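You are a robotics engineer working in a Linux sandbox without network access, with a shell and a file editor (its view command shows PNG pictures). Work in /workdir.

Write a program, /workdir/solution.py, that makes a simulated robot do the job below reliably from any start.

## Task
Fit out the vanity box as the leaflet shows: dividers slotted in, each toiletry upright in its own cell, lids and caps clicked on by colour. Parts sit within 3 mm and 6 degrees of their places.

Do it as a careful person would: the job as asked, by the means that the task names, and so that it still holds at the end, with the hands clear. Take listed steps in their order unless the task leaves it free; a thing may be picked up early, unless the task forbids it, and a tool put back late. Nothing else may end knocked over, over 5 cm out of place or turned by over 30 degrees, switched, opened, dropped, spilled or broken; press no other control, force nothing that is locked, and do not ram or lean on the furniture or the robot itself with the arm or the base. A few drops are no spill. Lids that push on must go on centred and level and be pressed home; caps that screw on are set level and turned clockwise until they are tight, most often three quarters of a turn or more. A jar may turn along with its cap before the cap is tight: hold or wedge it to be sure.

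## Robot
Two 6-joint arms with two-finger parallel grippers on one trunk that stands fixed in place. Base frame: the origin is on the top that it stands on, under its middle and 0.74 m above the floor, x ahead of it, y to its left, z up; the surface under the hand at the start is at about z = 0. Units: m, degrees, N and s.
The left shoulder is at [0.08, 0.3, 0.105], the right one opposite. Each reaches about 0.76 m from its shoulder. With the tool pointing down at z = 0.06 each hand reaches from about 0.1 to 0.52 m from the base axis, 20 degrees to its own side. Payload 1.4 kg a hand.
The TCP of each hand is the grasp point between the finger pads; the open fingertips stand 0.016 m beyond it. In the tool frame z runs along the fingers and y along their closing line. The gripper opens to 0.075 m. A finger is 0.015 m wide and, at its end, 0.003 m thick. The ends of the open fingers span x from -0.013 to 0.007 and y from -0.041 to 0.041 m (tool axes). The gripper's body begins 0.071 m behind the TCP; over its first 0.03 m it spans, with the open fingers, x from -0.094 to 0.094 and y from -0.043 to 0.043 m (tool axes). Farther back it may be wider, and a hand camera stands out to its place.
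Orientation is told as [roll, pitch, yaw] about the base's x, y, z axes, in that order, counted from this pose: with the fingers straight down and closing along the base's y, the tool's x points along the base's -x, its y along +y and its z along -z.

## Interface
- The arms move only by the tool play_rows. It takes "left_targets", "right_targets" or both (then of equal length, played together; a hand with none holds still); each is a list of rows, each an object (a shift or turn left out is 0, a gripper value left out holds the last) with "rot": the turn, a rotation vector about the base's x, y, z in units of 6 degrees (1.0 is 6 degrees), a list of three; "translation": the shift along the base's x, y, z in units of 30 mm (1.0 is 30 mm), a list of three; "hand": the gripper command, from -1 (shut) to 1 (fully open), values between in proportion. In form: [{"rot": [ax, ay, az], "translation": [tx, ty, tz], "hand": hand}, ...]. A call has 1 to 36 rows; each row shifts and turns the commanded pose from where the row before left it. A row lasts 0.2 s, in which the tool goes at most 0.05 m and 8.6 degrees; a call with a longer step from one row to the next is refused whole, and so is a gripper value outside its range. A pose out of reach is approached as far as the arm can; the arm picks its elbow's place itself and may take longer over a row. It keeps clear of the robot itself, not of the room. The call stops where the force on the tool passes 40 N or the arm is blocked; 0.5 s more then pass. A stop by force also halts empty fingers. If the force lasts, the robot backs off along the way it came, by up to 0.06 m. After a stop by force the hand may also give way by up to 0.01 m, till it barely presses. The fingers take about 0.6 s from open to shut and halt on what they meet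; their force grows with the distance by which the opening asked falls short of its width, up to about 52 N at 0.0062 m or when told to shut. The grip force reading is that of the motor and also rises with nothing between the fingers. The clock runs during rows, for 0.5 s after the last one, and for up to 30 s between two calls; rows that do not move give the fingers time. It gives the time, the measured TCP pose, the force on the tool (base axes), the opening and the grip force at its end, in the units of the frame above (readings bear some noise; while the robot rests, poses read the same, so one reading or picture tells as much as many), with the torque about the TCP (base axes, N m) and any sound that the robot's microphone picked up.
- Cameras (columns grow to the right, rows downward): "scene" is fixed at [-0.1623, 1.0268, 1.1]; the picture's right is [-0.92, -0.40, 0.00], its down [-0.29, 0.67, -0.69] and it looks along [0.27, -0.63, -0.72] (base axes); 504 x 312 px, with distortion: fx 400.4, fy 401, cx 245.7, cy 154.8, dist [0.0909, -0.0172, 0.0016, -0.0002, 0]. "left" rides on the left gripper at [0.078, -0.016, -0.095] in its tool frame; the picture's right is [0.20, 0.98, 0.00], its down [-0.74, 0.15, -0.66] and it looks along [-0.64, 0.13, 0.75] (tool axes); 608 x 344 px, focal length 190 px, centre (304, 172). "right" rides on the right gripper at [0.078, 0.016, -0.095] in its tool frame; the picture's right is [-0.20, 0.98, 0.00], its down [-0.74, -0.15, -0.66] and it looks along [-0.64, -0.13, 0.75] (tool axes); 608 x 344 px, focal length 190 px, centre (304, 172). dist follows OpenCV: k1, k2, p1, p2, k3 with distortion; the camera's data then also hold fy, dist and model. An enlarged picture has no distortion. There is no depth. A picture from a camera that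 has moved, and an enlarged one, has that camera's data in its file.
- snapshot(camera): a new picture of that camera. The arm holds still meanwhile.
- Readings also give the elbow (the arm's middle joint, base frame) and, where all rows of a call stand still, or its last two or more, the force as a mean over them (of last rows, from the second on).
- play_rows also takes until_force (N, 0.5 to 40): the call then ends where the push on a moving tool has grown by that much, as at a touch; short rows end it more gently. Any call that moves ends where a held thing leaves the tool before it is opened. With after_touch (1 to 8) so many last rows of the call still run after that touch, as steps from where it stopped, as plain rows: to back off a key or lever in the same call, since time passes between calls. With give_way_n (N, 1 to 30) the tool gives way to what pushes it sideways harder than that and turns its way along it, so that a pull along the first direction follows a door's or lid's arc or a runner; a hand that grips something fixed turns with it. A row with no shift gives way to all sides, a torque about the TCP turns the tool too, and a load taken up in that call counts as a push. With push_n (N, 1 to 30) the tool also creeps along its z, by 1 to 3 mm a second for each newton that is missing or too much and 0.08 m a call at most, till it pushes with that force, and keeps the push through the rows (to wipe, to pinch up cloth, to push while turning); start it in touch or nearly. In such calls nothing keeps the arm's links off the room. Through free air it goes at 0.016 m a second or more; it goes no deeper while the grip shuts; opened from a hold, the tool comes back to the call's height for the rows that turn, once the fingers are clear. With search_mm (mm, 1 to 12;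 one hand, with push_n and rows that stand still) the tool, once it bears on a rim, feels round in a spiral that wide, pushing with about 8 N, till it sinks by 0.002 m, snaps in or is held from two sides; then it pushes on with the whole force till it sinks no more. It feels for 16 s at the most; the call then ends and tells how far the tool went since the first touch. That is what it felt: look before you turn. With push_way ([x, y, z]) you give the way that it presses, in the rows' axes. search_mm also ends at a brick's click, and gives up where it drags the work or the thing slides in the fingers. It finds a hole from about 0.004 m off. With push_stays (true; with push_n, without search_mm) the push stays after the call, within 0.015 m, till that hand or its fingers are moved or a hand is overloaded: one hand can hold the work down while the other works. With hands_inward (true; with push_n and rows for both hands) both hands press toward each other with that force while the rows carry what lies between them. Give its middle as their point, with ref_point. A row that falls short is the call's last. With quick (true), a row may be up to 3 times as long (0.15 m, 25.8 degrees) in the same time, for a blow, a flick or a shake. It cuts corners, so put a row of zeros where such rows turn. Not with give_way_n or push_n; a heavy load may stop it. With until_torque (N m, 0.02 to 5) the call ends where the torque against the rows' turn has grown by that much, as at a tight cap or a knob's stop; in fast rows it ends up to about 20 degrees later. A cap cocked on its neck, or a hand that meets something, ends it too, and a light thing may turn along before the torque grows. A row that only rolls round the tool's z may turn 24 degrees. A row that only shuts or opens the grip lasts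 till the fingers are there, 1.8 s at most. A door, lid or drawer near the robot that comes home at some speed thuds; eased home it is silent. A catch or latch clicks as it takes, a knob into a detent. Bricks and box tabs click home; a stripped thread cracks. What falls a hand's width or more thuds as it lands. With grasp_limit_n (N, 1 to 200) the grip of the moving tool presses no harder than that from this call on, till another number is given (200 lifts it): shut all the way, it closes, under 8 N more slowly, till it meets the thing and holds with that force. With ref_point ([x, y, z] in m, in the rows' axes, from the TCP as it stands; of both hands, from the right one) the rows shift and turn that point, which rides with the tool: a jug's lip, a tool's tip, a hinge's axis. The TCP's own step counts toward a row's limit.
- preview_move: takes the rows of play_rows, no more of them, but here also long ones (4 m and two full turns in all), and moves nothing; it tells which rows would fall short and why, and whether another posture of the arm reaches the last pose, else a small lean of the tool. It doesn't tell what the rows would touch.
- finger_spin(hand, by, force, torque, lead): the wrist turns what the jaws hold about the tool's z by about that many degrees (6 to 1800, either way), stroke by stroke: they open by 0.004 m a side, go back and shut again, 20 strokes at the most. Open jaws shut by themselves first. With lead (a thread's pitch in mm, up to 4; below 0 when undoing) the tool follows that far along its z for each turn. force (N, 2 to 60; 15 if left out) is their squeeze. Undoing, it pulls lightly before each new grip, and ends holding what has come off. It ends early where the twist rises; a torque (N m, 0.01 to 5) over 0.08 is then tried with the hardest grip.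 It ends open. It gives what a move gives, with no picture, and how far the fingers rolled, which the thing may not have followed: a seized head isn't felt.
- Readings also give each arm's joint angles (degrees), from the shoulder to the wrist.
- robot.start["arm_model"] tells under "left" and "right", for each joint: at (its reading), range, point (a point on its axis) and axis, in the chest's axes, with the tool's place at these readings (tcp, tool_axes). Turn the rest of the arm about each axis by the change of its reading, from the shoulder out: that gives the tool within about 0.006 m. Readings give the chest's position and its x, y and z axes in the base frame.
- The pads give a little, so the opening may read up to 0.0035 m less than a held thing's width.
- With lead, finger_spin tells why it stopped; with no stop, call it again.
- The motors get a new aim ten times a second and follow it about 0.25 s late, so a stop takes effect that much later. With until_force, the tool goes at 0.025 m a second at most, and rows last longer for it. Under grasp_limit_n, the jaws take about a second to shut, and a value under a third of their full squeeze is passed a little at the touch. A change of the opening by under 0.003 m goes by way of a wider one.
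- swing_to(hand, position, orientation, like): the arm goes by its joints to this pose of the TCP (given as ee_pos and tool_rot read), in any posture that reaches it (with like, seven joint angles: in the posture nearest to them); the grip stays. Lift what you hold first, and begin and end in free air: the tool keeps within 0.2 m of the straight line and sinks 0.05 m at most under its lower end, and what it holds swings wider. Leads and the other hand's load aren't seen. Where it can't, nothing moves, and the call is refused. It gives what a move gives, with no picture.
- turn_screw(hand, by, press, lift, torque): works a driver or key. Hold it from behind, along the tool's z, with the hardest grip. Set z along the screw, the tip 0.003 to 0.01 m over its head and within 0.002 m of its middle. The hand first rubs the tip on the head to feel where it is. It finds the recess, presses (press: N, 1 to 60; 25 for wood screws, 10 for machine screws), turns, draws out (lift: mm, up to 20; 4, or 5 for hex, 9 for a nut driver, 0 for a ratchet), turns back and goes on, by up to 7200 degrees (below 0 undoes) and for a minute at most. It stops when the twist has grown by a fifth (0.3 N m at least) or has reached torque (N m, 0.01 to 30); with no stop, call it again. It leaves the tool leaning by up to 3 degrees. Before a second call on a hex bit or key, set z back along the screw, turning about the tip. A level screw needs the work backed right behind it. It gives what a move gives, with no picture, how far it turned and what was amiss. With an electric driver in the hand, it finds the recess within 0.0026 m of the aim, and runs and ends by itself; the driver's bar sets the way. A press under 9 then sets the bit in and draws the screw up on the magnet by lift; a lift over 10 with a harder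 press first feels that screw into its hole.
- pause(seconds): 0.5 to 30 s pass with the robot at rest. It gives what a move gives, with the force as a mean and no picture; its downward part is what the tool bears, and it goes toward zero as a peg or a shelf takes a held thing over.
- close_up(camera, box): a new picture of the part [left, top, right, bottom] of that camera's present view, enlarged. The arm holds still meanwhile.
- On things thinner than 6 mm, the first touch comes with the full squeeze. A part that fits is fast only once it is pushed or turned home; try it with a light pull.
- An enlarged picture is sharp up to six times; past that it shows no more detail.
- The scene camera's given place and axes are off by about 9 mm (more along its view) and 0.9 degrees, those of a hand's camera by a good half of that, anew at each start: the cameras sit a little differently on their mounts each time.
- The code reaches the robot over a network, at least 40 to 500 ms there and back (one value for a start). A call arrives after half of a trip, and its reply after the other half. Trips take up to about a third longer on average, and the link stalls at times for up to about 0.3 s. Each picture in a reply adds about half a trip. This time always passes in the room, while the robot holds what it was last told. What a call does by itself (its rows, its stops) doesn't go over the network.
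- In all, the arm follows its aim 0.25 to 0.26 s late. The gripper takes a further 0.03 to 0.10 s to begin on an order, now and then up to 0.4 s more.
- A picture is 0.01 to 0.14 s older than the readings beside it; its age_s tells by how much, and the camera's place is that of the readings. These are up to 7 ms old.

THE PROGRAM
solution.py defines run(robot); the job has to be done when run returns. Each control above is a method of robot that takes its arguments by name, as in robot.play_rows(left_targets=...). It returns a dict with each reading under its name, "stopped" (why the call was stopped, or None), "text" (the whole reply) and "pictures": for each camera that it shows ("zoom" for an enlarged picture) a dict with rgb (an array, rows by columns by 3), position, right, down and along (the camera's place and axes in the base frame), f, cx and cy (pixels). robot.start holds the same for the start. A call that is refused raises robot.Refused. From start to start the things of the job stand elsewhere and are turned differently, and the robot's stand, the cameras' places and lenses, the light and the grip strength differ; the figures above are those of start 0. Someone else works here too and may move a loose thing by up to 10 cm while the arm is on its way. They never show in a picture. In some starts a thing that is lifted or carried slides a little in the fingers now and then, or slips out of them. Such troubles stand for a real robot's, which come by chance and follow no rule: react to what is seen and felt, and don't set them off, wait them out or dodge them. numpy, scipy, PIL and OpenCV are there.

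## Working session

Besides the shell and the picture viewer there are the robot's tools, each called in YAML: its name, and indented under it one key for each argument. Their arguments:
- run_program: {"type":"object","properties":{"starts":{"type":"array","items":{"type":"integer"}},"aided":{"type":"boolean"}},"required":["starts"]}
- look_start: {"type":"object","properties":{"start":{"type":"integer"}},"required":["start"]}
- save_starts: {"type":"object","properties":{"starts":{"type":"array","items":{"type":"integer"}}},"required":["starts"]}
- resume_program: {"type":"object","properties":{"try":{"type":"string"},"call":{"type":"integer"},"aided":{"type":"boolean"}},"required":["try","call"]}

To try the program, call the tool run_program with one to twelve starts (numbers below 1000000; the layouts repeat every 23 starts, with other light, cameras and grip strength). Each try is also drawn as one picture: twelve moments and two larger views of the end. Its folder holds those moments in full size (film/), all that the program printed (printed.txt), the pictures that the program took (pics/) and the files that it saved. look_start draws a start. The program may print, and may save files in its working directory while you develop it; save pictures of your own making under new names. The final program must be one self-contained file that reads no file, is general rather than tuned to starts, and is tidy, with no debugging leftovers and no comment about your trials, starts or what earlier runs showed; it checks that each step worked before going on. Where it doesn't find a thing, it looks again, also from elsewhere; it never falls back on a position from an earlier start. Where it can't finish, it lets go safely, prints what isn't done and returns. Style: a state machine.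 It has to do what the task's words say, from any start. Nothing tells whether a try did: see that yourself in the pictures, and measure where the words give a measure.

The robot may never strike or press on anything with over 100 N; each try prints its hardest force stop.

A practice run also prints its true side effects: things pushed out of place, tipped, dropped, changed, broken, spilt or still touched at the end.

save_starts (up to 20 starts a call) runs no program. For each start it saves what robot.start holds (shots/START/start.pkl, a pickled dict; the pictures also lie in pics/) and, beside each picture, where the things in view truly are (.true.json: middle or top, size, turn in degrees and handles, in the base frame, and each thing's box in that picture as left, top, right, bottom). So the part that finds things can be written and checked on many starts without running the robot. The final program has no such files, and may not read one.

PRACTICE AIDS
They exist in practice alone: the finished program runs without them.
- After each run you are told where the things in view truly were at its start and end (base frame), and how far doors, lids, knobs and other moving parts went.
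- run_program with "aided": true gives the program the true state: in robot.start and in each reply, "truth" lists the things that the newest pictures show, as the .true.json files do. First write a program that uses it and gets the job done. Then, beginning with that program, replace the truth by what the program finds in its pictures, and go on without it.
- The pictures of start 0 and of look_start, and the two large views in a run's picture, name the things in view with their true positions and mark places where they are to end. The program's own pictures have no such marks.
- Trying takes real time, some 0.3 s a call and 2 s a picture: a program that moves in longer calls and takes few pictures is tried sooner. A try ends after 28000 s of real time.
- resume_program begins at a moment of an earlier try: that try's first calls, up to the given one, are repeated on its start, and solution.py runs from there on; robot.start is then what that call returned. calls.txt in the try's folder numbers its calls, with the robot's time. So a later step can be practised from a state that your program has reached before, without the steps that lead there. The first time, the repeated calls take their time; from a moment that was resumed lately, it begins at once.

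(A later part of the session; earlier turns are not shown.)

View /workdir/dev/sc0.png

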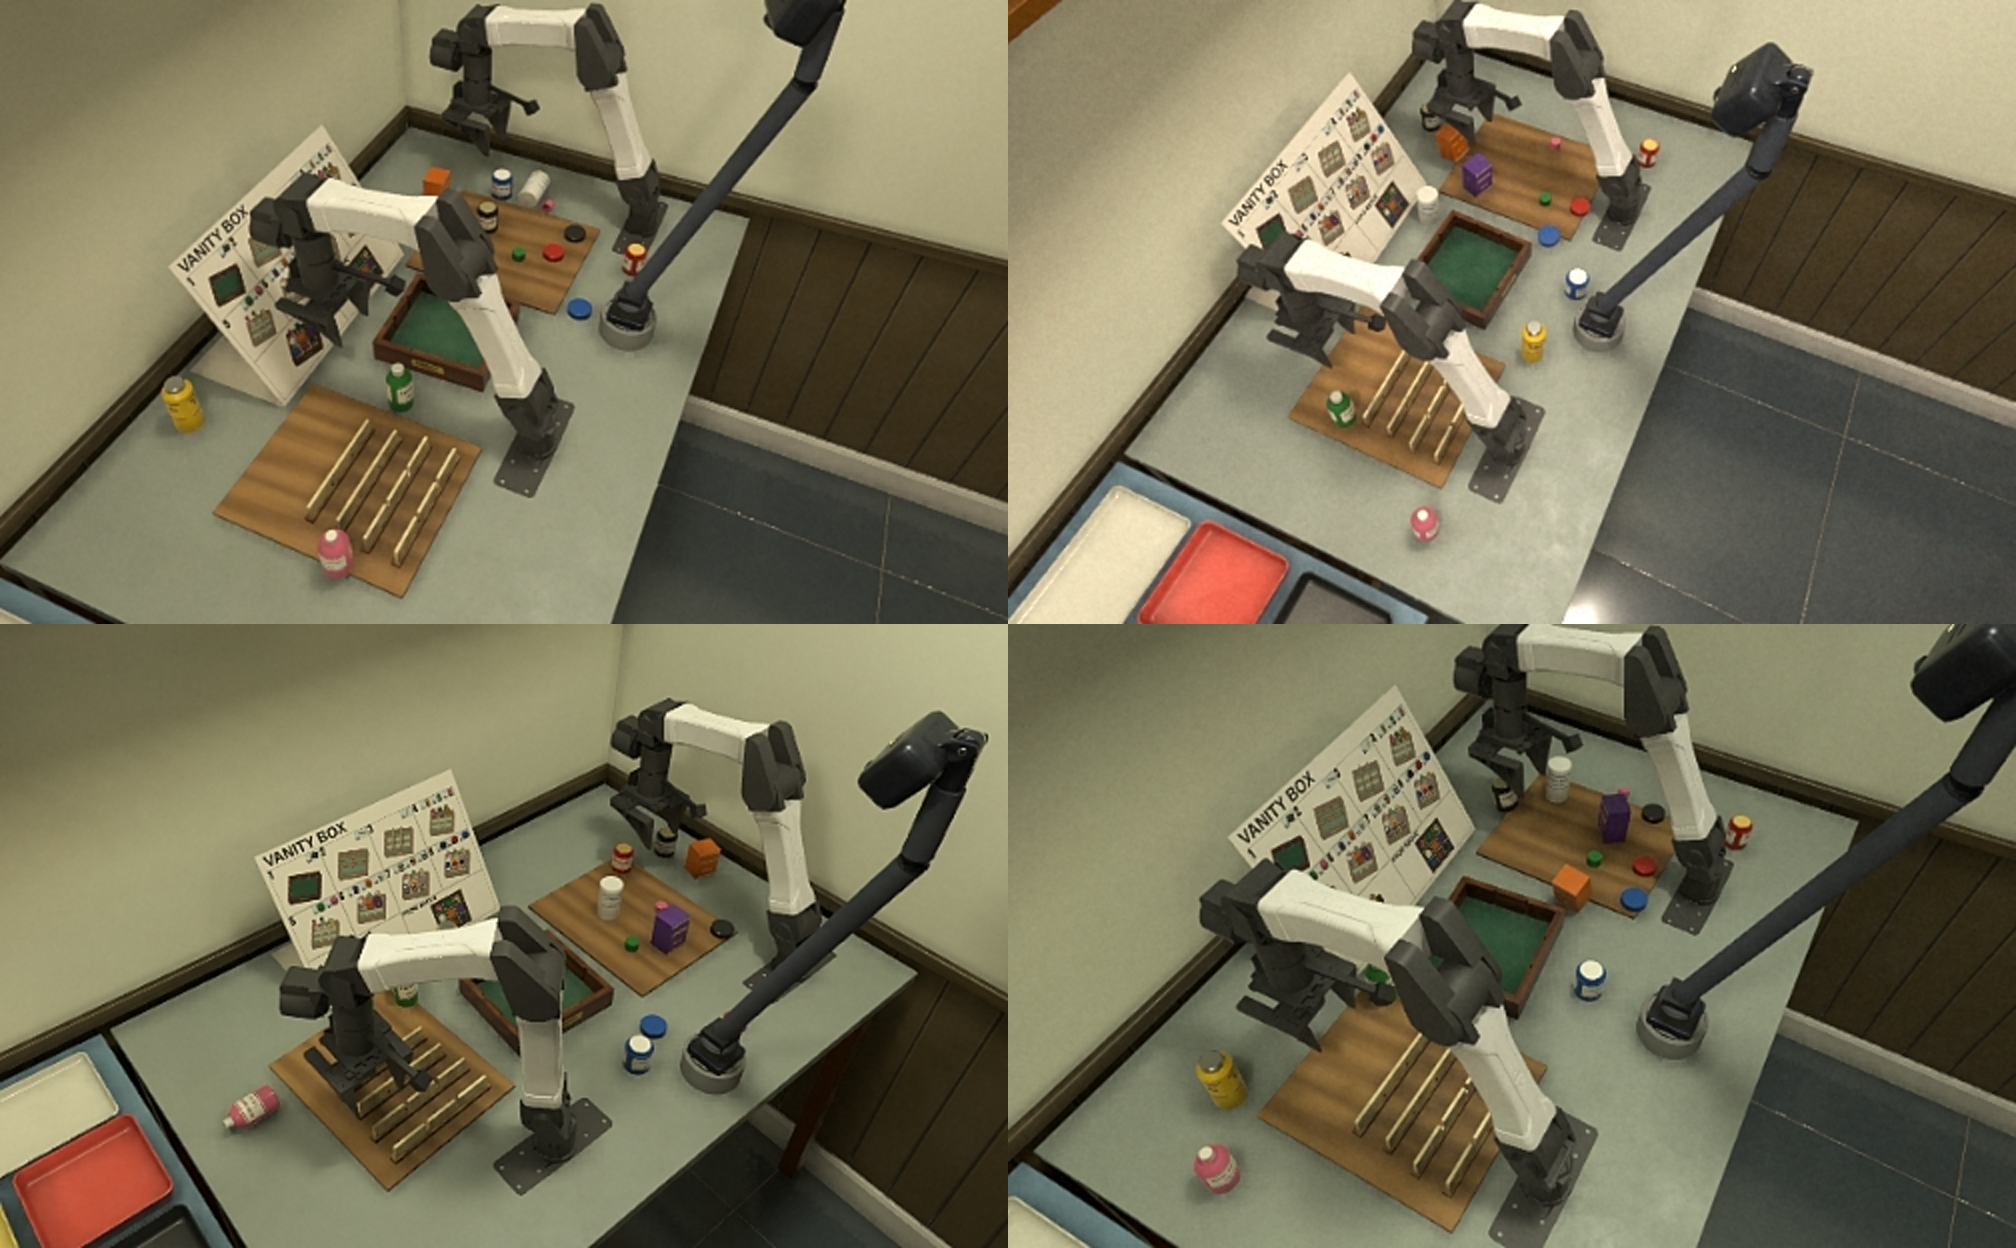

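```bash
cd /workdir; cat > dev/tab.py <<'E'
import json,sys
from collections import defaultdict
D=defaultdict(list)
for s in range(23):
    T={}
    for c in ['scene','left','right']:
        for t in json.load(open(f'shots/{s}/pics/000_{c}.true.json'))['things']:
            T[(t['name'],tuple(t['centre']))]=t
    for t in T.values(): D[t['name']].append((s,t))
for n,l in D.items():
    if 'divider' in n:
        l=[(s,t) for s,t in l if n=='long divider'][::2]
    print(n, l[0][1]['size'] if l else '')
    print('  '+'; '.join(f"{s}:({t['centre'][0]:.2f},{t['centre'][1]:.2f},{t['centre'][2]*1000:.0f}) y{t['yaw']:.0f}"+(f" T{t['tilt']}" if t['tilt'] else '') for s,t in l))
E
python3 dev/tab.py
```

```text
vanity box [0.208, 0.19, 0.046]
  0:(0.29,0.15,23) y-177; 1:(0.29,-0.01,23) y-93; 2:(0.31,0.12,23) y-93; 3:(0.32,0.01,23) y96; 4:(0.40,0.12,23) y-88; 5:(0.30,-0.00,23) y107; 6:(0.38,-0.08,23) y4; 7:(0.36,0.07,23) y161; 8:(0.38,0.01,23) y-87; 9:(0.29,0.04,23) y-92; 10:(0.32,0.18,23) y27; 11:(0.37,0.06,23) y178; 12:(0.36,0.12,23) y-162; 13:(0.34,-0.04,23) y-88; 14:(0.35,-0.16,23) y175; 15:(0.31,-0.20,23) y-166; 16:(0.32,0.21,23) y-95; 17:(0.33,0.13,23) y109; 18:(0.37,0.12,23) y-175; 19:(0.28,0.04,23) y-105; 20:(0.29,0.17,23) y-90; 21:(0.37,-0.18,23) y-4; 22:(0.31,-0.19,23) y-59
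long divider [0.191, 0.005, 0.034]
  0:(0.16,0.48,25) y-90; 1:(0.16,0.28,25) y-90; 2:(0.20,0.42,25) y-85; 3:(0.16,0.28,25) y-90; 4:(0.21,0.43,25) y-90; 5:(0.16,0.28,25) y-90; 6:(0.19,0.23,25) y-88; 7:(0.19,0.38,25) y-90; 8:(0.21,0.35,25) y-89; 9:(0.19,0.35,25) y-97; 10:(0.21,0.48,25) y-86; 11:(0.20,0.35,25) y-93; 12:(0.20,0.44,25) y-87; 13:(0.21,0.23,25) y-90; 14:(0.20,0.15,25) y-91; 15:(0.16,0.09,25) y-86; 16:(0.16,0.48,25) y-90; 17:(0.21,0.43,25) y-90; 18:(0.20,0.42,25) y-93; 19:(0.21,0.34,25) y-90; 20:(0.21,0.43,25) y-90; 21:(0.21,0.14,25) y-92; 22:(0.15,0.11,25) y-92
short divider 
  
rose water bottle [0.043, 0.043, 0.084]
  0:(0.24,0.61,50) y179; 1:(0.12,0.49,42) y111; 2:(0.40,0.64,21) y-178 T90; 3:(0.43,0.51,42) y-82; 4:(0.31,0.25,43) y179 T46; 5:(0.41,0.48,42) y162; 6:(0.40,0.30,50) y-45; 7:(0.33,0.25,50) y-166; 8:(0.12,0.41,21) y-88 T90; 9:(0.50,0.52,21) y170 T90; 10:(0.40,0.52,50) y-105; 11:(0.39,0.47,50) y-74; 12:(0.38,0.57,50) y103; 13:(0.63,0.28,42) y177; 14:(0.64,0.18,42) y-97; 15:(0.43,0.17,50) y47; 16:(0.35,0.39,50) y-92; 18:(0.50,0.61,42) y62; 19:(0.38,0.55,21) y-3 T90; 20:(0.59,0.50,42) y-163; 21:(0.41,0.26,50) y-109; 22:(0.56,0.08,42) y86
hair oil bottle [0.043, 0.043, 0.094]
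  0:(0.30,0.32,47) y95; 1:(0.36,0.38,55) y111; 2:(0.45,0.31,55) y97; 3:(0.41,0.17,55) y-44; 4:(0.43,0.49,55) y-108; 5:(0.54,0.40,21) y91 T90; 6:(0.36,0.04,47) y58 T44; 7:(0.43,0.48,55) y-128; 8:(0.35,0.15,38) y-10 T65; 9:(0.38,0.33,55) y173; 10:(0.33,0.70,21) y3 T90; 11:(0.40,0.30,55) y-104; 12:(0.47,0.51,55) y-62; 13:(0.47,0.43,47) y-21; 14:(0.33,-0.02,47) y89; 15:(0.04,0.10,21) y-93 T90; 16:(0.07,0.49,47) y-119; 17:(0.36,0.65,21) y-180 T90; 18:(0.33,0.24,48) y105 T41; 19:(0.47,0.15,47) y-40; 20:(0.14,0.53,47) y-15; 21:(0.67,0.28,47) y24; 22:(0.36,0.01,55) y-52
talc tin [0.045, 0.045, 0.102]
  0:(0.59,0.50,51) y-33; 1:(0.10,0.10,51) y-125; 2:(0.48,0.19,51) y107; 3:(0.51,0.41,51) y159; 4:(0.59,0.40,51) y12; 5:(0.29,0.42,59) y-15; 6:(0.21,-0.08,51) y0; 7:(0.45,0.37,59) y44; 8:(0.14,0.06,51) y-89; 9:(0.37,0.21,59) y120; 10:(0.42,0.38,59) y-127; 11:(0.32,0.18,51) y-21 T45; 12:(0.25,0.25,22) y-12 T90; 13:(0.56,0.24,51) y14; 14:(0.16,-0.10,51) y-105; 15:(0.27,-0.03,59) y-147; 16:(0.59,0.47,51) y-84; 17:(0.56,0.61,51) y138; 18:(0.31,0.61,22) y178 T90; 19:(0.13,0.21,51) y177; 20:(0.48,0.10,51) y171; 21:(0.41,0.15,59) y139; 22:(0.39,0.18,59) y9
cotton bud tub [0.046, 0.046, 0.079]
  0:(0.30,-0.30,22) y176 T89; 1:(0.44,-0.11,40) y9; 2:(0.38,-0.14,48) y-106; 3:(0.39,-0.40,48) y-164; 4:(0.31,-0.10,48) y-172; 5:(0.53,-0.31,22) y93 T89; 6:(0.37,-0.49,48) y-29; 7:(0.57,-0.27,22) y-85 T89; 8:(0.46,-0.21,48) y-54; 9:(0.46,0.08,40) y88; 10:(0.24,0.01,22) y-159 T89; 11:(0.43,-0.11,40) y-30; 12:(0.17,0.05,40) y163; 13:(0.28,-0.19,41) y-168 T51; 14:(0.46,-0.34,48) y32; 15:(0.51,-0.49,22) y-97 T89; 16:(0.10,0.04,40) y92; 17:(0.42,-0.05,48) y-75; 18:(0.62,-0.22,40) y115; 19:(0.40,-0.24,48) y-43; 20:(0.10,0.11,40) y94; 21:(0.56,-0.45,40) y-62; 22:(0.43,-0.47,48) y-29
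sandal soap carton [0.05, 0.043, 0.066]
  0:(0.49,-0.20,33) y-85; 1:(0.48,-0.30,37) y-101 T14; 2:(0.36,-0.39,33) y-108; 3:(0.25,-0.16,38) y171 T16; 4:(0.50,-0.16,41) y134; 5:(0.38,-0.27,41) y-170; 6:(0.38,-0.28,41) y90; 7:(0.37,-0.17,41) y58; 8:(0.45,-0.45,33) y-160; 9:(0.42,-0.14,41) y-165; 10:(0.36,-0.18,41) y-161; 11:(0.52,-0.27,38) y145 T10; 12:(0.49,-0.18,41) y171; 13:(0.43,-0.36,41) y-179; 14:(0.49,-0.58,41) y24; 15:(0.26,-0.73,33) y-96; 16:(0.43,-0.34,33) y179; 17:(0.35,-0.14,41) y118; 18:(0.29,-0.20,41) y30; 19:(0.38,-0.46,33) y179; 20:(0.45,-0.27,41) y148; 21:(0.23,-0.38,41) y-49; 22:(0.48,-0.59,37) y-6 T10
henna carton [0.05, 0.043, 0.076]
  0:(0.48,-0.07,38) y84; 1:(0.38,-0.23,46) y70; 2:(0.25,-0.17,46) y-91; 3:(0.25,-0.35,46) y128; 4:(0.47,-0.08,46) y-68; 5:(0.51,-0.38,22) y120 T90; 6:(0.56,-0.57,38) y-85; 7:(0.21,-0.44,38) y-42; 8:(0.30,-0.32,46) y-87; 9:(0.58,-0.29,22) y-94 T90; 10:(0.64,-0.14,38) y131; 11:(0.36,-0.45,38) y65; 12:(0.53,-0.30,42) y-51 T8; 13:(0.61,-0.31,38) y40; 14:(0.56,-0.39,38) y-60; 15:(0.33,-0.58,46) y-84; 16:(0.37,0.04,42) y-95 T12; 17:(0.47,-0.16,46) y179; 18:(0.33,-0.38,38) y-16; 19:(0.50,-0.30,46) y-105; 20:(0.30,-0.07,46) y-20; 21:(0.37,-0.54,46) y113; 22:(0.51,-0.66,38) y179
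cold cream pot [0.047, 0.047, 0.055]
  0:(0.37,-0.28,28) y2; 1:(0.08,-0.07,28) y92; 2:(0.09,0.09,28) y92; 3:(0.14,-0.01,28) y69; 4:(0.12,0.08,28) y68; 5:(0.27,-0.20,36) y143; 6:(0.37,-0.40,36) y31; 7:(0.39,-0.38,28) y88; 8:(0.52,-0.29,32) y-88 T13; 9:(0.45,-0.35,36) y-14; 10:(0.30,-0.37,28) y69; 11:(0.36,-0.31,36) y-5; 12:(0.31,-0.06,36) y-25; 13:(0.27,-0.58,28) y161; 14:(0.41,-0.62,32) y87 T13; 15:(0.04,-0.48,28) y-126; 16:(0.14,-0.21,36) y-126; 17:(0.35,-0.33,28) y-33; 18:(0.41,-0.04,36) y-110; 19:(0.39,-0.15,36) y110; 20:(0.49,-0.19,36) y-48; 21:(0.41,-0.64,28) y164; 22:(0.41,-0.75,28) y92
balm pot [0.043, 0.043, 0.055]
  0:(0.04,-0.17,28) y104; 1:(0.06,-0.47,28) y111; 2:(0.47,-0.26,36) y27; 3:(0.04,-0.45,28) y104; 4:(0.36,-0.33,28) y57; 5:(0.39,-0.13,21) y4 T90; 6:(0.22,-0.34,36) y70; 7:(0.38,-0.28,36) y-14; 8:(0.09,-0.02,28) y175; 9:(0.48,-0.43,28) y-75; 10:(0.37,-0.28,36) y-28; 11:(0.11,0.03,28) y-132; 12:(0.54,-0.39,28) y51; 13:(0.11,0.00,28) y-26; 14:(0.15,-0.27,28) y105; 15:(0.47,-0.60,31) y172 T13; 16:(0.08,-0.07,28) y136; 17:(0.34,-0.06,36) y96; 18:(0.56,-0.39,28) y114; 19:(0.26,-0.17,36) y120; 20:(0.25,-0.34,28) y-79; 21:(0.47,-0.34,36) y22; 22:(0.29,-0.42,36) y114
face clay pot [0.045, 0.045, 0.055]
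  0:(0.35,-0.15,36) y-175; 1:(0.56,-0.36,28) y74; 2:(0.45,-0.38,28) y29; 3:(0.47,-0.32,32) y84 T15; 4:(0.37,-0.18,36) y-172; 5:(0.32,-0.47,31) y79 T12; 6:(0.10,-0.51,28) y-93; 7:(0.30,-0.38,28) y31; 8:(0.39,-0.15,36) y169; 9:(0.33,-0.43,28) y-40; 10:(0.09,-0.10,28) y-68; 12:(0.42,-0.26,36) y-70; 13:(0.65,-0.42,28) y-99; 14:(0.23,-0.54,36) y-129; 15:(0.34,-0.40,36) y-163; 16:(0.51,-0.22,28) y60; 17:(0.58,-0.22,28) y60; 18:(0.16,-0.24,31) y-155 T12; 19:(0.20,-0.32,36) y93; 20:(0.34,-0.17,36) y43; 21:(0.52,-0.63,28) y-88; 22:(0.07,-0.56,28) y154
rose water cap [0.024, 0.024, 0.019]
  0:(0.26,-0.27,12) y180 T90; 1:(0.27,-0.41,18) y-54; 2:(0.32,-0.23,18) y-19; 3:(0.28,-0.46,14) y-143 T25; 4:(0.30,-0.31,13) y-15 T24; 5:(0.26,-0.46,14) y-106 T27; 6:(0.26,-0.47,18) y-149; 7:(0.28,-0.28,18) y127; 8:(0.30,-0.42,10) y-64; 9:(0.29,-0.34,18) y-166; 10:(0.28,-0.24,18) y-107; 11:(0.28,-0.33,18) y160; 12:(0.33,-0.36,10) y76 T180; 13:(0.29,-0.46,18) y-39; 14:(0.37,-0.69,10) y166; 15:(0.27,-0.60,18) y-168; 16:(0.26,-0.24,18) y-59; 17:(0.16,-0.33,10) y133; 19:(0.32,-0.35,18) y-41; 20:(0.27,-0.26,18) y54; 21:(0.23,-0.59,18) y-29; 22:(0.27,-0.58,18) y-51
hair oil cap [0.027, 0.027, 0.019]
  0:(0.26,-0.09,18) y39; 1:(0.22,-0.25,18) y-36; 2:(0.28,-0.10,18) y-4; 3:(0.25,-0.26,18) y-109; 4:(0.30,-0.19,18) y39; 5:(0.26,-0.31,18) y-176; 6:(0.32,-0.33,18) y130; 7:(0.26,-0.23,18) y-96; 8:(0.32,-0.26,18) y-69; 10:(0.30,-0.17,18) y-90; 11:(0.28,-0.26,18) y152; 12:(0.28,-0.15,18) y-27; 13:(0.31,-0.34,18) y129; 14:(0.34,-0.48,18) y95; 15:(0.31,-0.46,18) y-47; 16:(0.25,-0.07,18) y-114; 17:(0.29,-0.13,18) y153; 18:(0.28,-0.10,18) y-159; 19:(0.31,-0.24,18) y-173; 20:(0.26,-0.18,18) y109; 21:(0.28,-0.49,18) y96; 22:(0.27,-0.49,18) y87
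cold cream lid [0.047, 0.047, 0.013]
  9:(0.25,-0.19,15) y-31; 11:(0.10,-0.15,7) y-14; 17:(0.20,-0.08,15) y35
balm lid [0.043, 0.043, 0.013]
  18:(0.23,-0.17,15) y-90
```

View /workdir/dev/sc1.png

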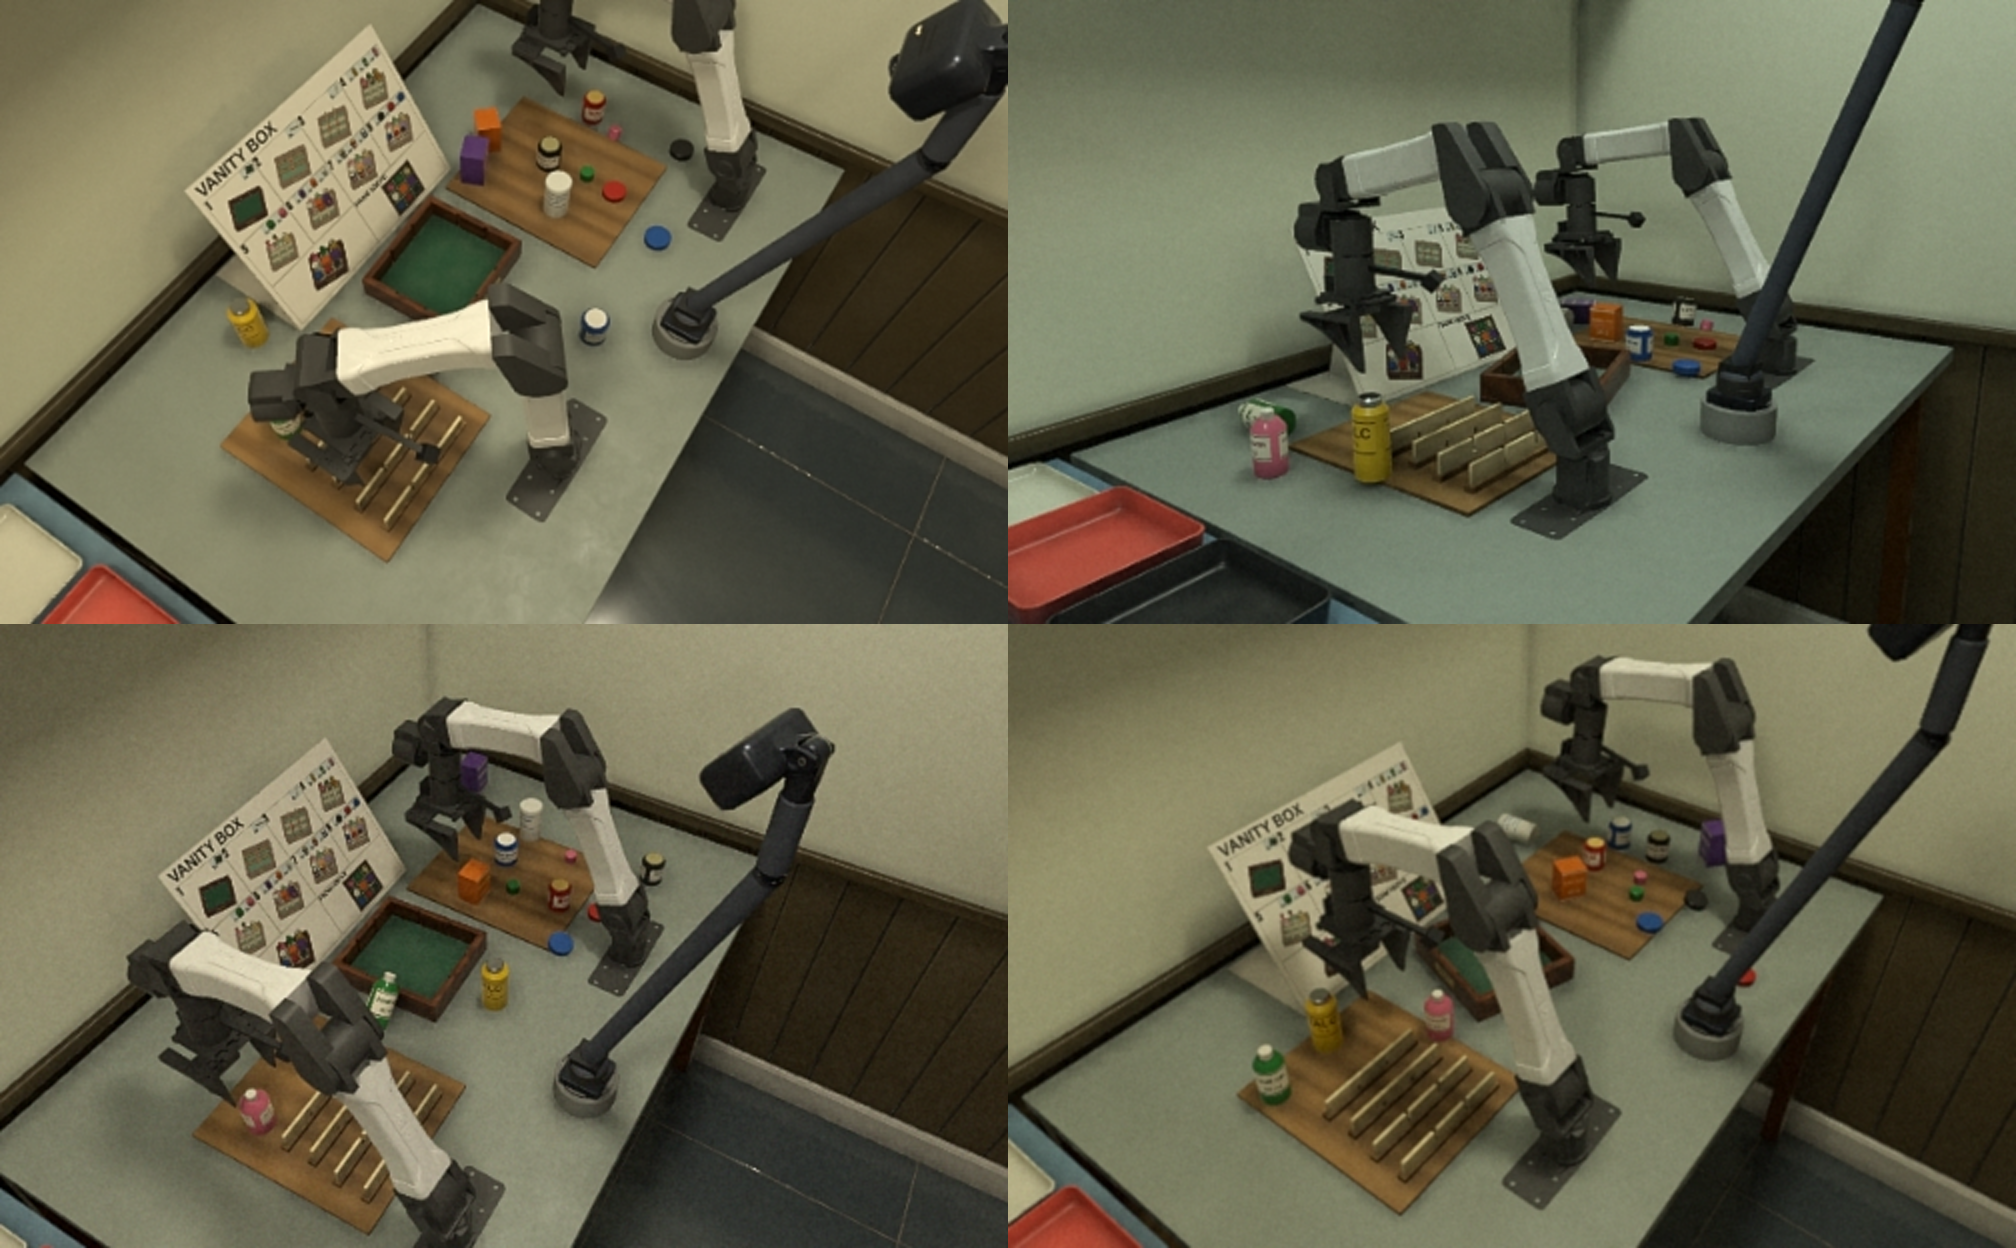

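```bash
cd /workdir; cat > solution.py <<'E'
import numpy as np
def run(robot):
    print(robot.start.get('truth'))
    r=robot.close_up(camera='scene',box=[85,60,235,170])
    print(r['text']); print({k:v for k,v in r['pictures']['zoom'].items() if k!='rgb'}, r['pictures']['zoom']['rgb'].shape)
    r=robot.close_up(camera='scene',box=[170,90,270,160])
    rows=[{'translation':[-0.3,-0.5,0.4],'rot':[0,0,0]}]*12
    r=robot.play_rows(left_targets=rows)
    print(r['text']); print(list(r['pictures'].keys()), r.keys())
    r=robot.snapshot(camera='left')
    print(r['text']);print(r.get('truth'))
E
```

```text
(no output)
```

run_program:
  starts: [4]
  aided: true

```text
start 4: the program ran to its end; ended at 2 s after 4 calls; force stops 0; side effects: none; picture: runs/004_start4/film.png
truly, at the start (base frame, m): vanity box middle [0.398, 0.124, 0.023], turned -88.0 degrees; long divider middle [0.213, 0.435, 0.025], turned -90.0 degrees; short divider middle [0.313, 0.435, 0.025], turned -90.0 degrees; long divider middle [0.263, 0.435, 0.025], turned -90.0 degrees; short divider middle [0.363, 0.435, 0.025], turned -90.0 degrees; rose water bottle middle [0.312, 0.253, 0.043], turned 179.0 degrees; hair oil bottle middle [0.433, 0.49, 0.055], turned -108.0 degrees; talc tin middle [0.589, 0.395, 0.051], turned 12.0 degrees; cotton bud tub middle [0.307, -0.1, 0.048], turned -172.0 degrees; sandal soap carton middle [0.496, -0.16, 0.041], turned 134.0 degrees; henna carton middle [0.473, -0.084, 0.046], turned -68.0 degrees; cold cream pot middle [0.123, 0.083, 0.028], turned 68.0 degrees; balm pot middle [0.365, -0.332, 0.028], turned 57.0 degrees; face clay pot middle [0.372, -0.181, 0.036], turned -172.0 degrees; rose water cap middle [0.304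, -0.311, 0.013], turned -15.0 degrees; hair oil cap middle [0.296, -0.193, 0.018], turned 39.0 degrees
truly, at the end (base frame, m): vanity box middle [0.398, 0.124, 0.023], turned -88.0 degrees; long divider middle [0.213, 0.435, 0.025], turned -90.0 degrees; short divider middle [0.313, 0.435, 0.025], turned -90.0 degrees; long divider middle [0.263, 0.435, 0.025], turned -90.0 degrees; short divider middle [0.363, 0.435, 0.025], turned -90.0 degrees; rose water bottle middle [0.312, 0.253, 0.043], turned 179.0 degrees; hair oil bottle middle [0.433, 0.49, 0.055], turned -108.0 degrees; talc tin middle [0.589, 0.395, 0.051], turned 12.0 degrees; cotton bud tub middle [0.307, -0.1, 0.048], turned -172.0 degrees; sandal soap carton middle [0.496, -0.16, 0.041], turned 134.0 degrees; henna carton middle [0.473, -0.084, 0.046], turned -68.0 degrees; balm pot middle [0.365, -0.332, 0.028], turned 57.0 degrees; face clay pot middle [0.372, -0.181, 0.036], turned -172.0 degrees; rose water cap middle [0.304, -0.311, 0.013], turned -15.0 degrees; hair oil cap middle [0.296, -0.193, 0.018], turned 39.0 degrees; cold cream lid middle [0.123, -0.145, 0.007], turned 137.0 degrees
th', 'right_grip_force', 'right_joint angles', 'right_elbow', "left joints allow a turn about the tool's z of", 'chest position', 'chest axes', 'truth', 'pictures'])
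taken
[{'name': 'vanity box', 'centre': [0.398, 0.124, 0.023], 'size': [0.208, 0.19, 0.046], 'yaw': -88.0, 'tilt': 0, 'foot_top_z': [0.0, 0.046]}, {'name': 'long divider', 'centre': [0.213, 0.435, 0.025], 'size': [0.191, 0.005, 0.034], 'yaw': -90.0, 'tilt': 0, 'foot_top_z': [0.008, 0.042]}, {'name': 'short divider', 'centre': [0.313, 0.435, 0.025], 'size': [0.173, 0.005, 0.034], 'yaw': -90.0, 'tilt': 0, 'foot_top_z': [0.008, 0.042]}, {'name': 'long divider', 'centre': [0.263, 0.435, 0.025], 'size': [0.191, 0.005, 0.034], 'yaw': -90.0, 'tilt': 0, 'foot_top_z': [0.008, 0.042]}, {'name': 'short divider', 'centre': [0.363, 0.435, 0.025], 'size': [0.173, 0.005, 0.034], 'yaw': -90.0, 'tilt': 0, 'foot_top_z': [0.008, 0.042]}, {'name': 'rose water bottle', 'centre': [0.312, 0.253, 0.043], 'size': [0.043, 0.043, 0.084], 'yaw': 179.0, 'tilt': 46, 'foot_top_z': [-0.004, 0.09]}, {'name': 'hair oil bottle', 'centre': [0.433, 0.49, 0.055], 'size': [0.043, 0.043, 0.094], 'yaw': -108.0, 'tilt': 0, 'foot_top_z': [0.008, 0.102]}, {'name': 'talc tin', 'centre': [0.589, 0.395, 0.051], 'size': [0.045, 0.045, 0.102], 'yaw': 12.0, 'tilt': 0, 'foot_top_z': [0.0, 0.102]}, {'name': 'cotton bud tub', 'centre': [0.307, -0.1, 0.048], 'size': [0.046, 0.046, 0.079], 'yaw': -172.0, 'tilt': 0, 'foot_top_z': [0.008, 0.087]}, {'name': 'sandal soap carton', 'centre': [0.496, -0.16, 0.041], 'size': [0.05, 0.043, 0.066], 'yaw': 134.0, 'tilt': 0, 'foot_top_z': [0.008, 0.074]}, {'name': 'henna carton', 'centre': [0.473, -0.084, 0.046], 'size': [0.05, 0.043, 0.076], 'yaw': -68.0, 'tilt': 0, 'foot_top_z': [0.008, 0.084]}, {'name': 'cold cream pot', 'centre': [0.123, 0.083, 0.028], 'size': [0.047, 0.047, 0.055], 'yaw': 68.0, 'tilt': 0, 'foot_top_z': [0.0, 0.055]}, {'name': 'balm pot', 'centre': [0.365, -0.332, 0.028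], 'size': [0.043, 0.043, 0.055], 'yaw': 57.0, 'tilt': 0, 'foot_top_z': [0.0, 0.055]}, {'name': 'face clay pot', 'centre': [0.372, -0.181, 0.036], 'size': [0.045, 0.045, 0.055], 'yaw': -172.0, 'tilt': 0, 'foot_top_z': [0.008, 0.063]}, {'name': 'rose water cap', 'centre': [0.304, -0.311, 0.013], 'size': [0.024, 0.024, 0.019], 'yaw': -15.0, 'tilt': 24, 'foot_top_z': [-0.001, 0.028]}, {'name': 'hair oil cap', 'centre': [0.296, -0.193, 0.018], 'size': [0.027, 0.027, 0.019], 'yaw': 39.0, 'tilt': 0, 'foot_top_z': [0.008, 0.027]}]
```

```bash
cd /workdir; ls -R runs/004_start4; cut -c1-600 runs/004_start4/printed.txt | tail -n +2; cat runs/004_start4/calls.txt
```

```text
runs/004_start4:
calls.txt
film
film.png
pics
printed.txt
solution.py

runs/004_start4/film:
00_0s.png
01_0s.png
02_0s.png
03_0s.png
04_0s.png
05_0s.png
06_2s.png
07_2s.png
08_2s.png
09_2s.png
10_2s.png
11_2s.png

runs/004_start4/pics:
000_left.json
000_left.png
000_right.json
000_right.png
000_scene.json
000_scene.png
001_zoom.json
001_zoom.png
002_zoom.json
002_zoom.png
004_left.json
004_left.png
2.85 times; it has an f, cx and cy of its own
{'position': array([-0.0906,  0.7259,  1.2163]), 'right': array([-0.8375, -0.5464,  0.    ]), 'down': array([-0.4686,  0.7182, -0.5145]), 'along': array([ 0.2811, -0.4309, -0.8575]), 'f': 1180.7, 'cx': 493.4, 'cy': 269.2, 'age_s': 0.085} (313, 504, 3)
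t: 2.0
left_ee_pos: [0.2109, 0.4076, 0.173]
left_tool_rot: [0.0, -0.1, 0.0]
left_ft_force: [2.2, 1.7, 2.5]
left_wrist_torque: [0.01, -0.09, -0.03]
left_width: 0.0749
left_grip_force: 0.0
left_joint angles: [-29.0, -9.8, 0.0, 102.6, 87.2, 90.0, -28.9]
left_elbow: [0.038, 0.288, 0.3651]
left hand out of reach, approached as far as the arm can: row 6 (row 6: joint 4 at its end (1 is at the shoulder); short by 0.019 m and 0.0 degrees)
right_ee_pos: [0.3989, -0.2949, 0.121]
right_tool_rot: [0.5, 1.2, -0.2]
right_ft_force: [0.3, 0.1, 0.3]
right_wrist_torque: [0.01, 0.03, 0.02]
right_width: 0.0749
right_grip_force: 0.1
right_joint angles: [0.5, 26.1, 0.0, 73.5, 81.6, 89.4, 0.7]
right_elbow: [0.196, -0.299, 0.3419]
left joints allow a turn about the tool's z of: [20.0, -90.0]
chest position: [-0.0, 0.0001, 0.1051]
chest axes: [[1.0, 0.0, 0.0], [0.0, 1.0, 0.0], [0.0, 0.0, 1.0]]
[] dict_keys(['stopped', 'text', 't', 'left_ee_pos', 'left_tool_rot', 'left_ft_force', 'left_wrist_torque', 'left_width', 'left_grip_force', 'left_joint angles', 'left_elbow', 'left hand out of reach, approached as far as the arm can', 'right_ee_pos', 'right_tool_rot', 'right_ft_force', 'right_wrist_torque', 'right_width', 'right_grip_force', 'right_joint angles', 'right_elbow', "left joints allow a turn about the tool's z of", 'chest position', 'chest axes', 'truth', 'pictures'])
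taken
[{'name': 'vanity box', 'centre': [0.398, 0.124, 0.023], 'size': [0.208, 0.19, 0.046], 'yaw': -88.0, 'tilt': 0, 'foot_top_z': [0.0, 0.046]}, {'name': 'long divider', 'centre': [0.213, 0.435, 0.025], 'size': [0.191, 0.005, 0.034], 'yaw': -90.0, 'tilt': 0, 'foot_top_z': [0.008, 0.042]}, {'name': 'short divider', 'centre': [0.313, 0.435, 0.025], 'size': [0.173, 0.005, 0.034], 'yaw': -90.0, 'tilt': 0, 'foot_top_z': [0.008, 0.042]}, {'name': 'long divider', 'centre': [0.263, 0.435, 0.025], 'size': [0.191, 0.005, 0.034], 'yaw': -90.0, 'tilt': 0, 'foot_top_z': [0.008, 0.042]}, {'name': 'short divider
1 0.1 s close_up
2 0.2 s close_up
3 2.0 s play_rows
4 2.0 s snapshot
```

View /workdir/runs/004_start4/film.png

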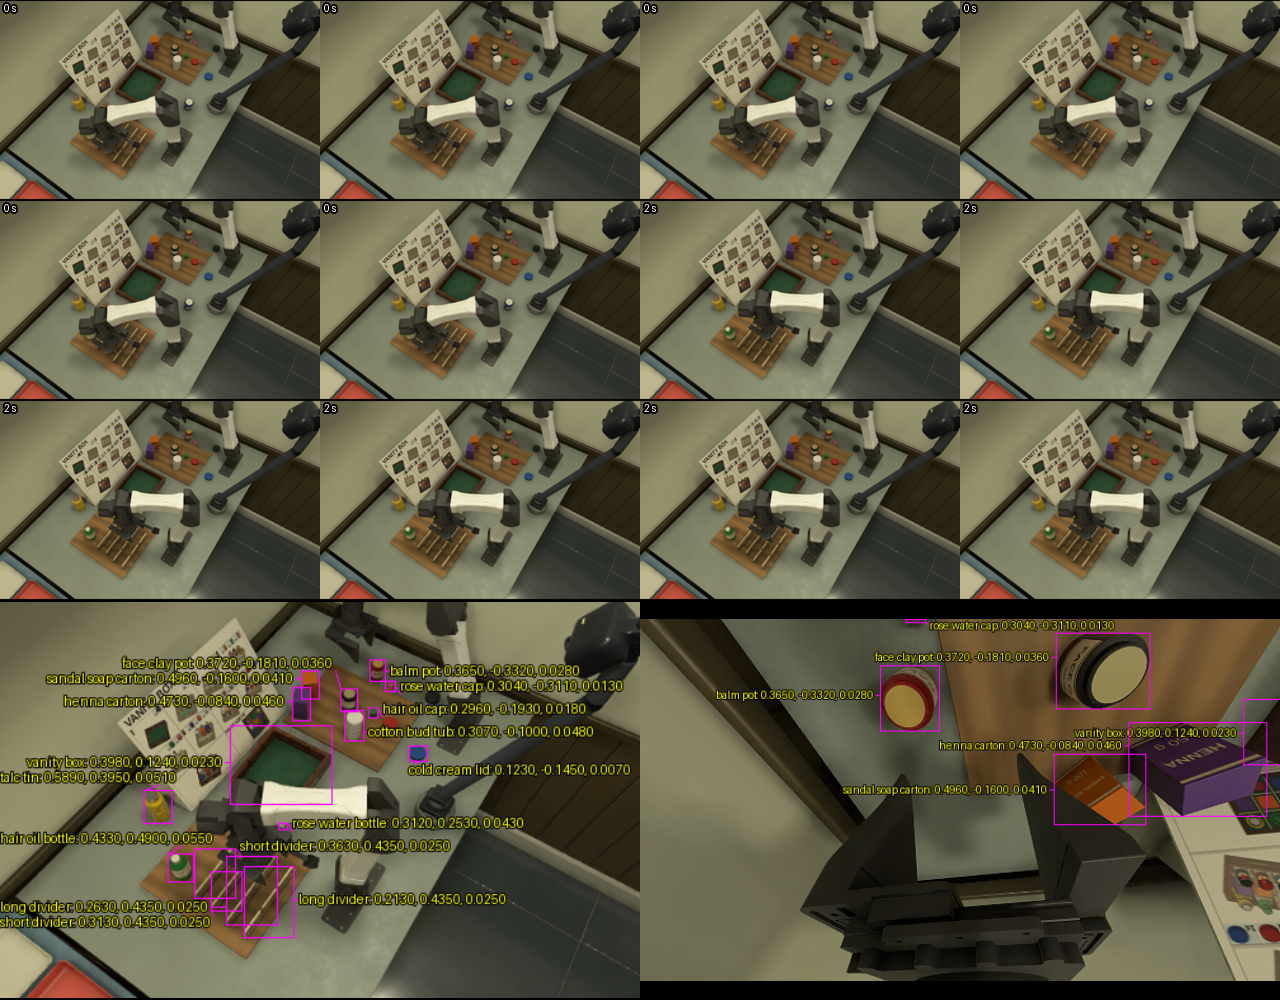

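```bash
cd /workdir; python3 -c "
import cv2,numpy as np
a=[cv2.imread(f'runs/004_start4/pics/{n}.png') for n in ['001_zoom','002_zoom','004_left']]
print([x.shape for x in a])
cv2.imwrite('dev/a.png',cv2.resize(a[0],None,fx=3,fy=3,interpolation=cv2.INTER_CUBIC))
cv2.imwrite('dev/b.png',cv2.resize(a[2],None,fx=2,fy=2,interpolation=cv2.INTER_CUBIC))
import pickle
for s in range(23):
    S=pickle.load(open(f'shots/{s}/start.pkl','rb'))
    print(s,S['left_ee_pos'],S['left_tool_rot'],S['right_ee_pos'],S['right_tool_rot'],S['pictures']['scene']['position'],S['pictures']['scene']['f'],S['pictures']['left']['f'],S['pictures']['left'].get('dist'),S['chest position'])
"
```

```text
[(313, 504, 3), (313, 504, 3), (344, 608, 3)]
0 [0.3974, 0.2946, 0.1256] [-0.7, 0.6, 0.2] [0.397, -0.2944, 0.1207] [0.8, 0.7, -0.1] [-0.1623  1.0268  1.1   ] 400.4 189.9 None [0.0001, -0.0001, 0.105]
1 [0.3972, 0.2948, 0.1158] [-0.6, 0.6, 0.1] [0.3991, -0.2945, 0.1208] [0.6, 1.1, -0.1] [-0.1362  0.7699  1.326 ] 377.9 189.9 None [-0.0, 0.0001, 0.105]
2 [0.2393, 0.496, 0.1134] [-0.2, 0.0, 0.3] [0.3987, -0.2954, 0.1204] [0.5, 1.3, -0.3] [-0.4405  0.8323  1.1524] 413.6 189.9 None [-0.0002, 0.0001, 0.105]
3 [0.3972, 0.2937, 0.1154] [-0.8, 0.5, 0.1] [0.3992, -0.2942, 0.1201] [0.7, 1.0, -0.1] [-0.0638  0.6586  0.9956] 368.8 189.9 None [0.0002, 0.0, 0.1049]
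4 [0.2551, 0.4811, 0.1142] [-0.2, 0.3, 0.1] [0.3988, -0.2951, 0.121] [0.5, 1.2, -0.2] [-0.0906  0.7259  1.2163] 413.6 189.9 None [-0.0, 0.0001, 0.1051]
5 [0.3977, 0.2944, 0.1109] [-0.7, 0.4, 0.2] [0.3997, -0.2946, 0.1245] [0.6, -0.1, -0.1] [-0.4104  1.0532  0.4495] 413.6 189.9 None [-0.0001, 0.0002, 0.105]
6 [0.399, 0.2949, 0.1159] [-0.6, 0.2, 0.2] [0.3983, -0.2952, 0.1208] [0.5, 1.3, -0.1] [-0.2229  0.6828  1.1324] 409.4 189.9 None [-0.0, -0.0001, 0.1051]
7 [0.392, 0.2945, 0.1233] [-0.7, 1.9, 0.1] [0.3941, -0.2989, 0.1257] [-0.8, 1.9, -0.1] [-0.3049  0.8892  0.9449] 413.6 189.9 None [-0.0, -0.0001, 0.105]
8 [0.3993, 0.2947, 0.1212] [-0.6, 0.2, 0.1] [0.3978, -0.2943, 0.1258] [0.7, 0.5, 0.0] [0.0395 0.0227 1.1407] 413.6 189.9 None [-0.0002, -0.0001, 0.1049]
9 [0.3982, 0.2944, 0.1163] [-0.7, 0.4, 0.1] [0.3993, -0.2953, 0.1209] [0.5, 0.8, 0.0] [-0.1672 -0.4205  0.9282] 354.2 189.9 None [-0.0001, -0.0001, 0.1051]
10 [0.2184, 0.5155, 0.1207] [0.7, -0.1, 0.2] [0.3983, -0.2947, 0.1206] [0.7, 1.2, -0.2] [-0.1444 -0.2932  0.9678] 346.6 189.9 None [-0.0001, 0.0, 0.1051]
11 [0.397, 0.2947, 0.1151] [-0.6, 0.7, 0.2] [0.3982, -0.2951, 0.1205] [0.5, 1.4, -0.2] [-0.7205  1.0625  1.1715] 413.6 189.9 None [0.0001, 0.0001, 0.1051]
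12 [0.2356, 0.4975, 0.1184] [-0.2, 0.5, 0.2] [0.3953, -0.295, 0.1247] [0.5, 1.7, -0.1] [-0.0652  0.3228  1.1715] 343.0 189.9 None [0.0001, -0.0, 0.1051]
13 [0.3981, 0.2948, 0.1154] [-0.6, 0.4, 0.2] [0.3985, -0.2944, 0.1202] [0.7, 1.2, -0.1] [-0.1269  0.9239  1.0118] 413.6 189.9 None [0.0, -0.0, 0.105]
14 [0.3913, 0.2943, 0.1192] [-0.7, 2.0, 0.0] [0.1896, -0.6294, 0.118] [-0.6, 0.0, -0.3] [-0.2246  0.3414  0.8188] 364.8 189.9 None [0.0, -0.0001, 0.1051]
15 [0.3971, 0.2947, 0.1139] [-0.6, 0.7, 0.2] [0.1891, -0.6277, 0.1185] [-0.3, 0.0, -0.2] [-0.1349  0.4524  1.2639] 364.6 189.9 None [0.0, -0.0001, 0.1051]
16 [0.399, 0.2947, 0.113] [-0.6, 0.1, 0.0] [0.398, -0.2945, 0.1245] [0.6, 0.6, -0.1] [-0.1059  0.1376  1.1045] 345.7 189.9 None [-0.0, 0.0, 0.105]
17 [0.2171, 0.5115, 0.1151] [-0.3, 0.0, 0.0] [0.3986, -0.2944, 0.1207] [0.7, 1.1, -0.1] [-0.1121  0.7154  0.8839] 353.2 189.9 None [0.0, -0.0, 0.1051]
18 [0.2517, 0.4837, 0.1147] [-0.5, 0.2, 0.1] [0.3992, -0.2955, 0.1206] [0.5, 1.0, -0.2] [-0.0871  0.9407  1.2075] 344.1 189.9 None [-0.0001, -0.0001, 0.105]
19 [0.3928, 0.2944, 0.132] [-0.7, 1.8, 0.1] [0.3964, -0.2944, 0.1324] [0.7, 0.9, 0.0] [-0.0868  1.3299  0.4748] 413.6 189.9 None [0.0, 0.0, 0.1049]
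20 [0.1944, 0.5252, 0.1147] [0.0, 0.3, 0.2] [0.3992, -0.2943, 0.1205] [0.7, 1.0, 0.0] [-0.3348  0.93    1.0621] 413.6 189.9 None [0.0001, 0.0002, 0.1049]
21 [0.392, 0.2949, 0.1208] [-0.5, 1.8, 0.2] [0.1622, -0.5406, 0.1225] [-0.4, 0.2, -0.4] [-0.4611  0.5966  0.9066] 413.6 189.9 None [0.0001, 0.0001, 0.1049]
22 [0.3969, 0.2947, 0.1147] [-0.8, 0.7, 0.2] [0.1889, -0.6297, 0.1175] [-0.6, 0.2, -0.3] [-0.1284  0.4266  0.8086] 314.8 189.9 None [-0.0, 0.0001, 0.105]
```

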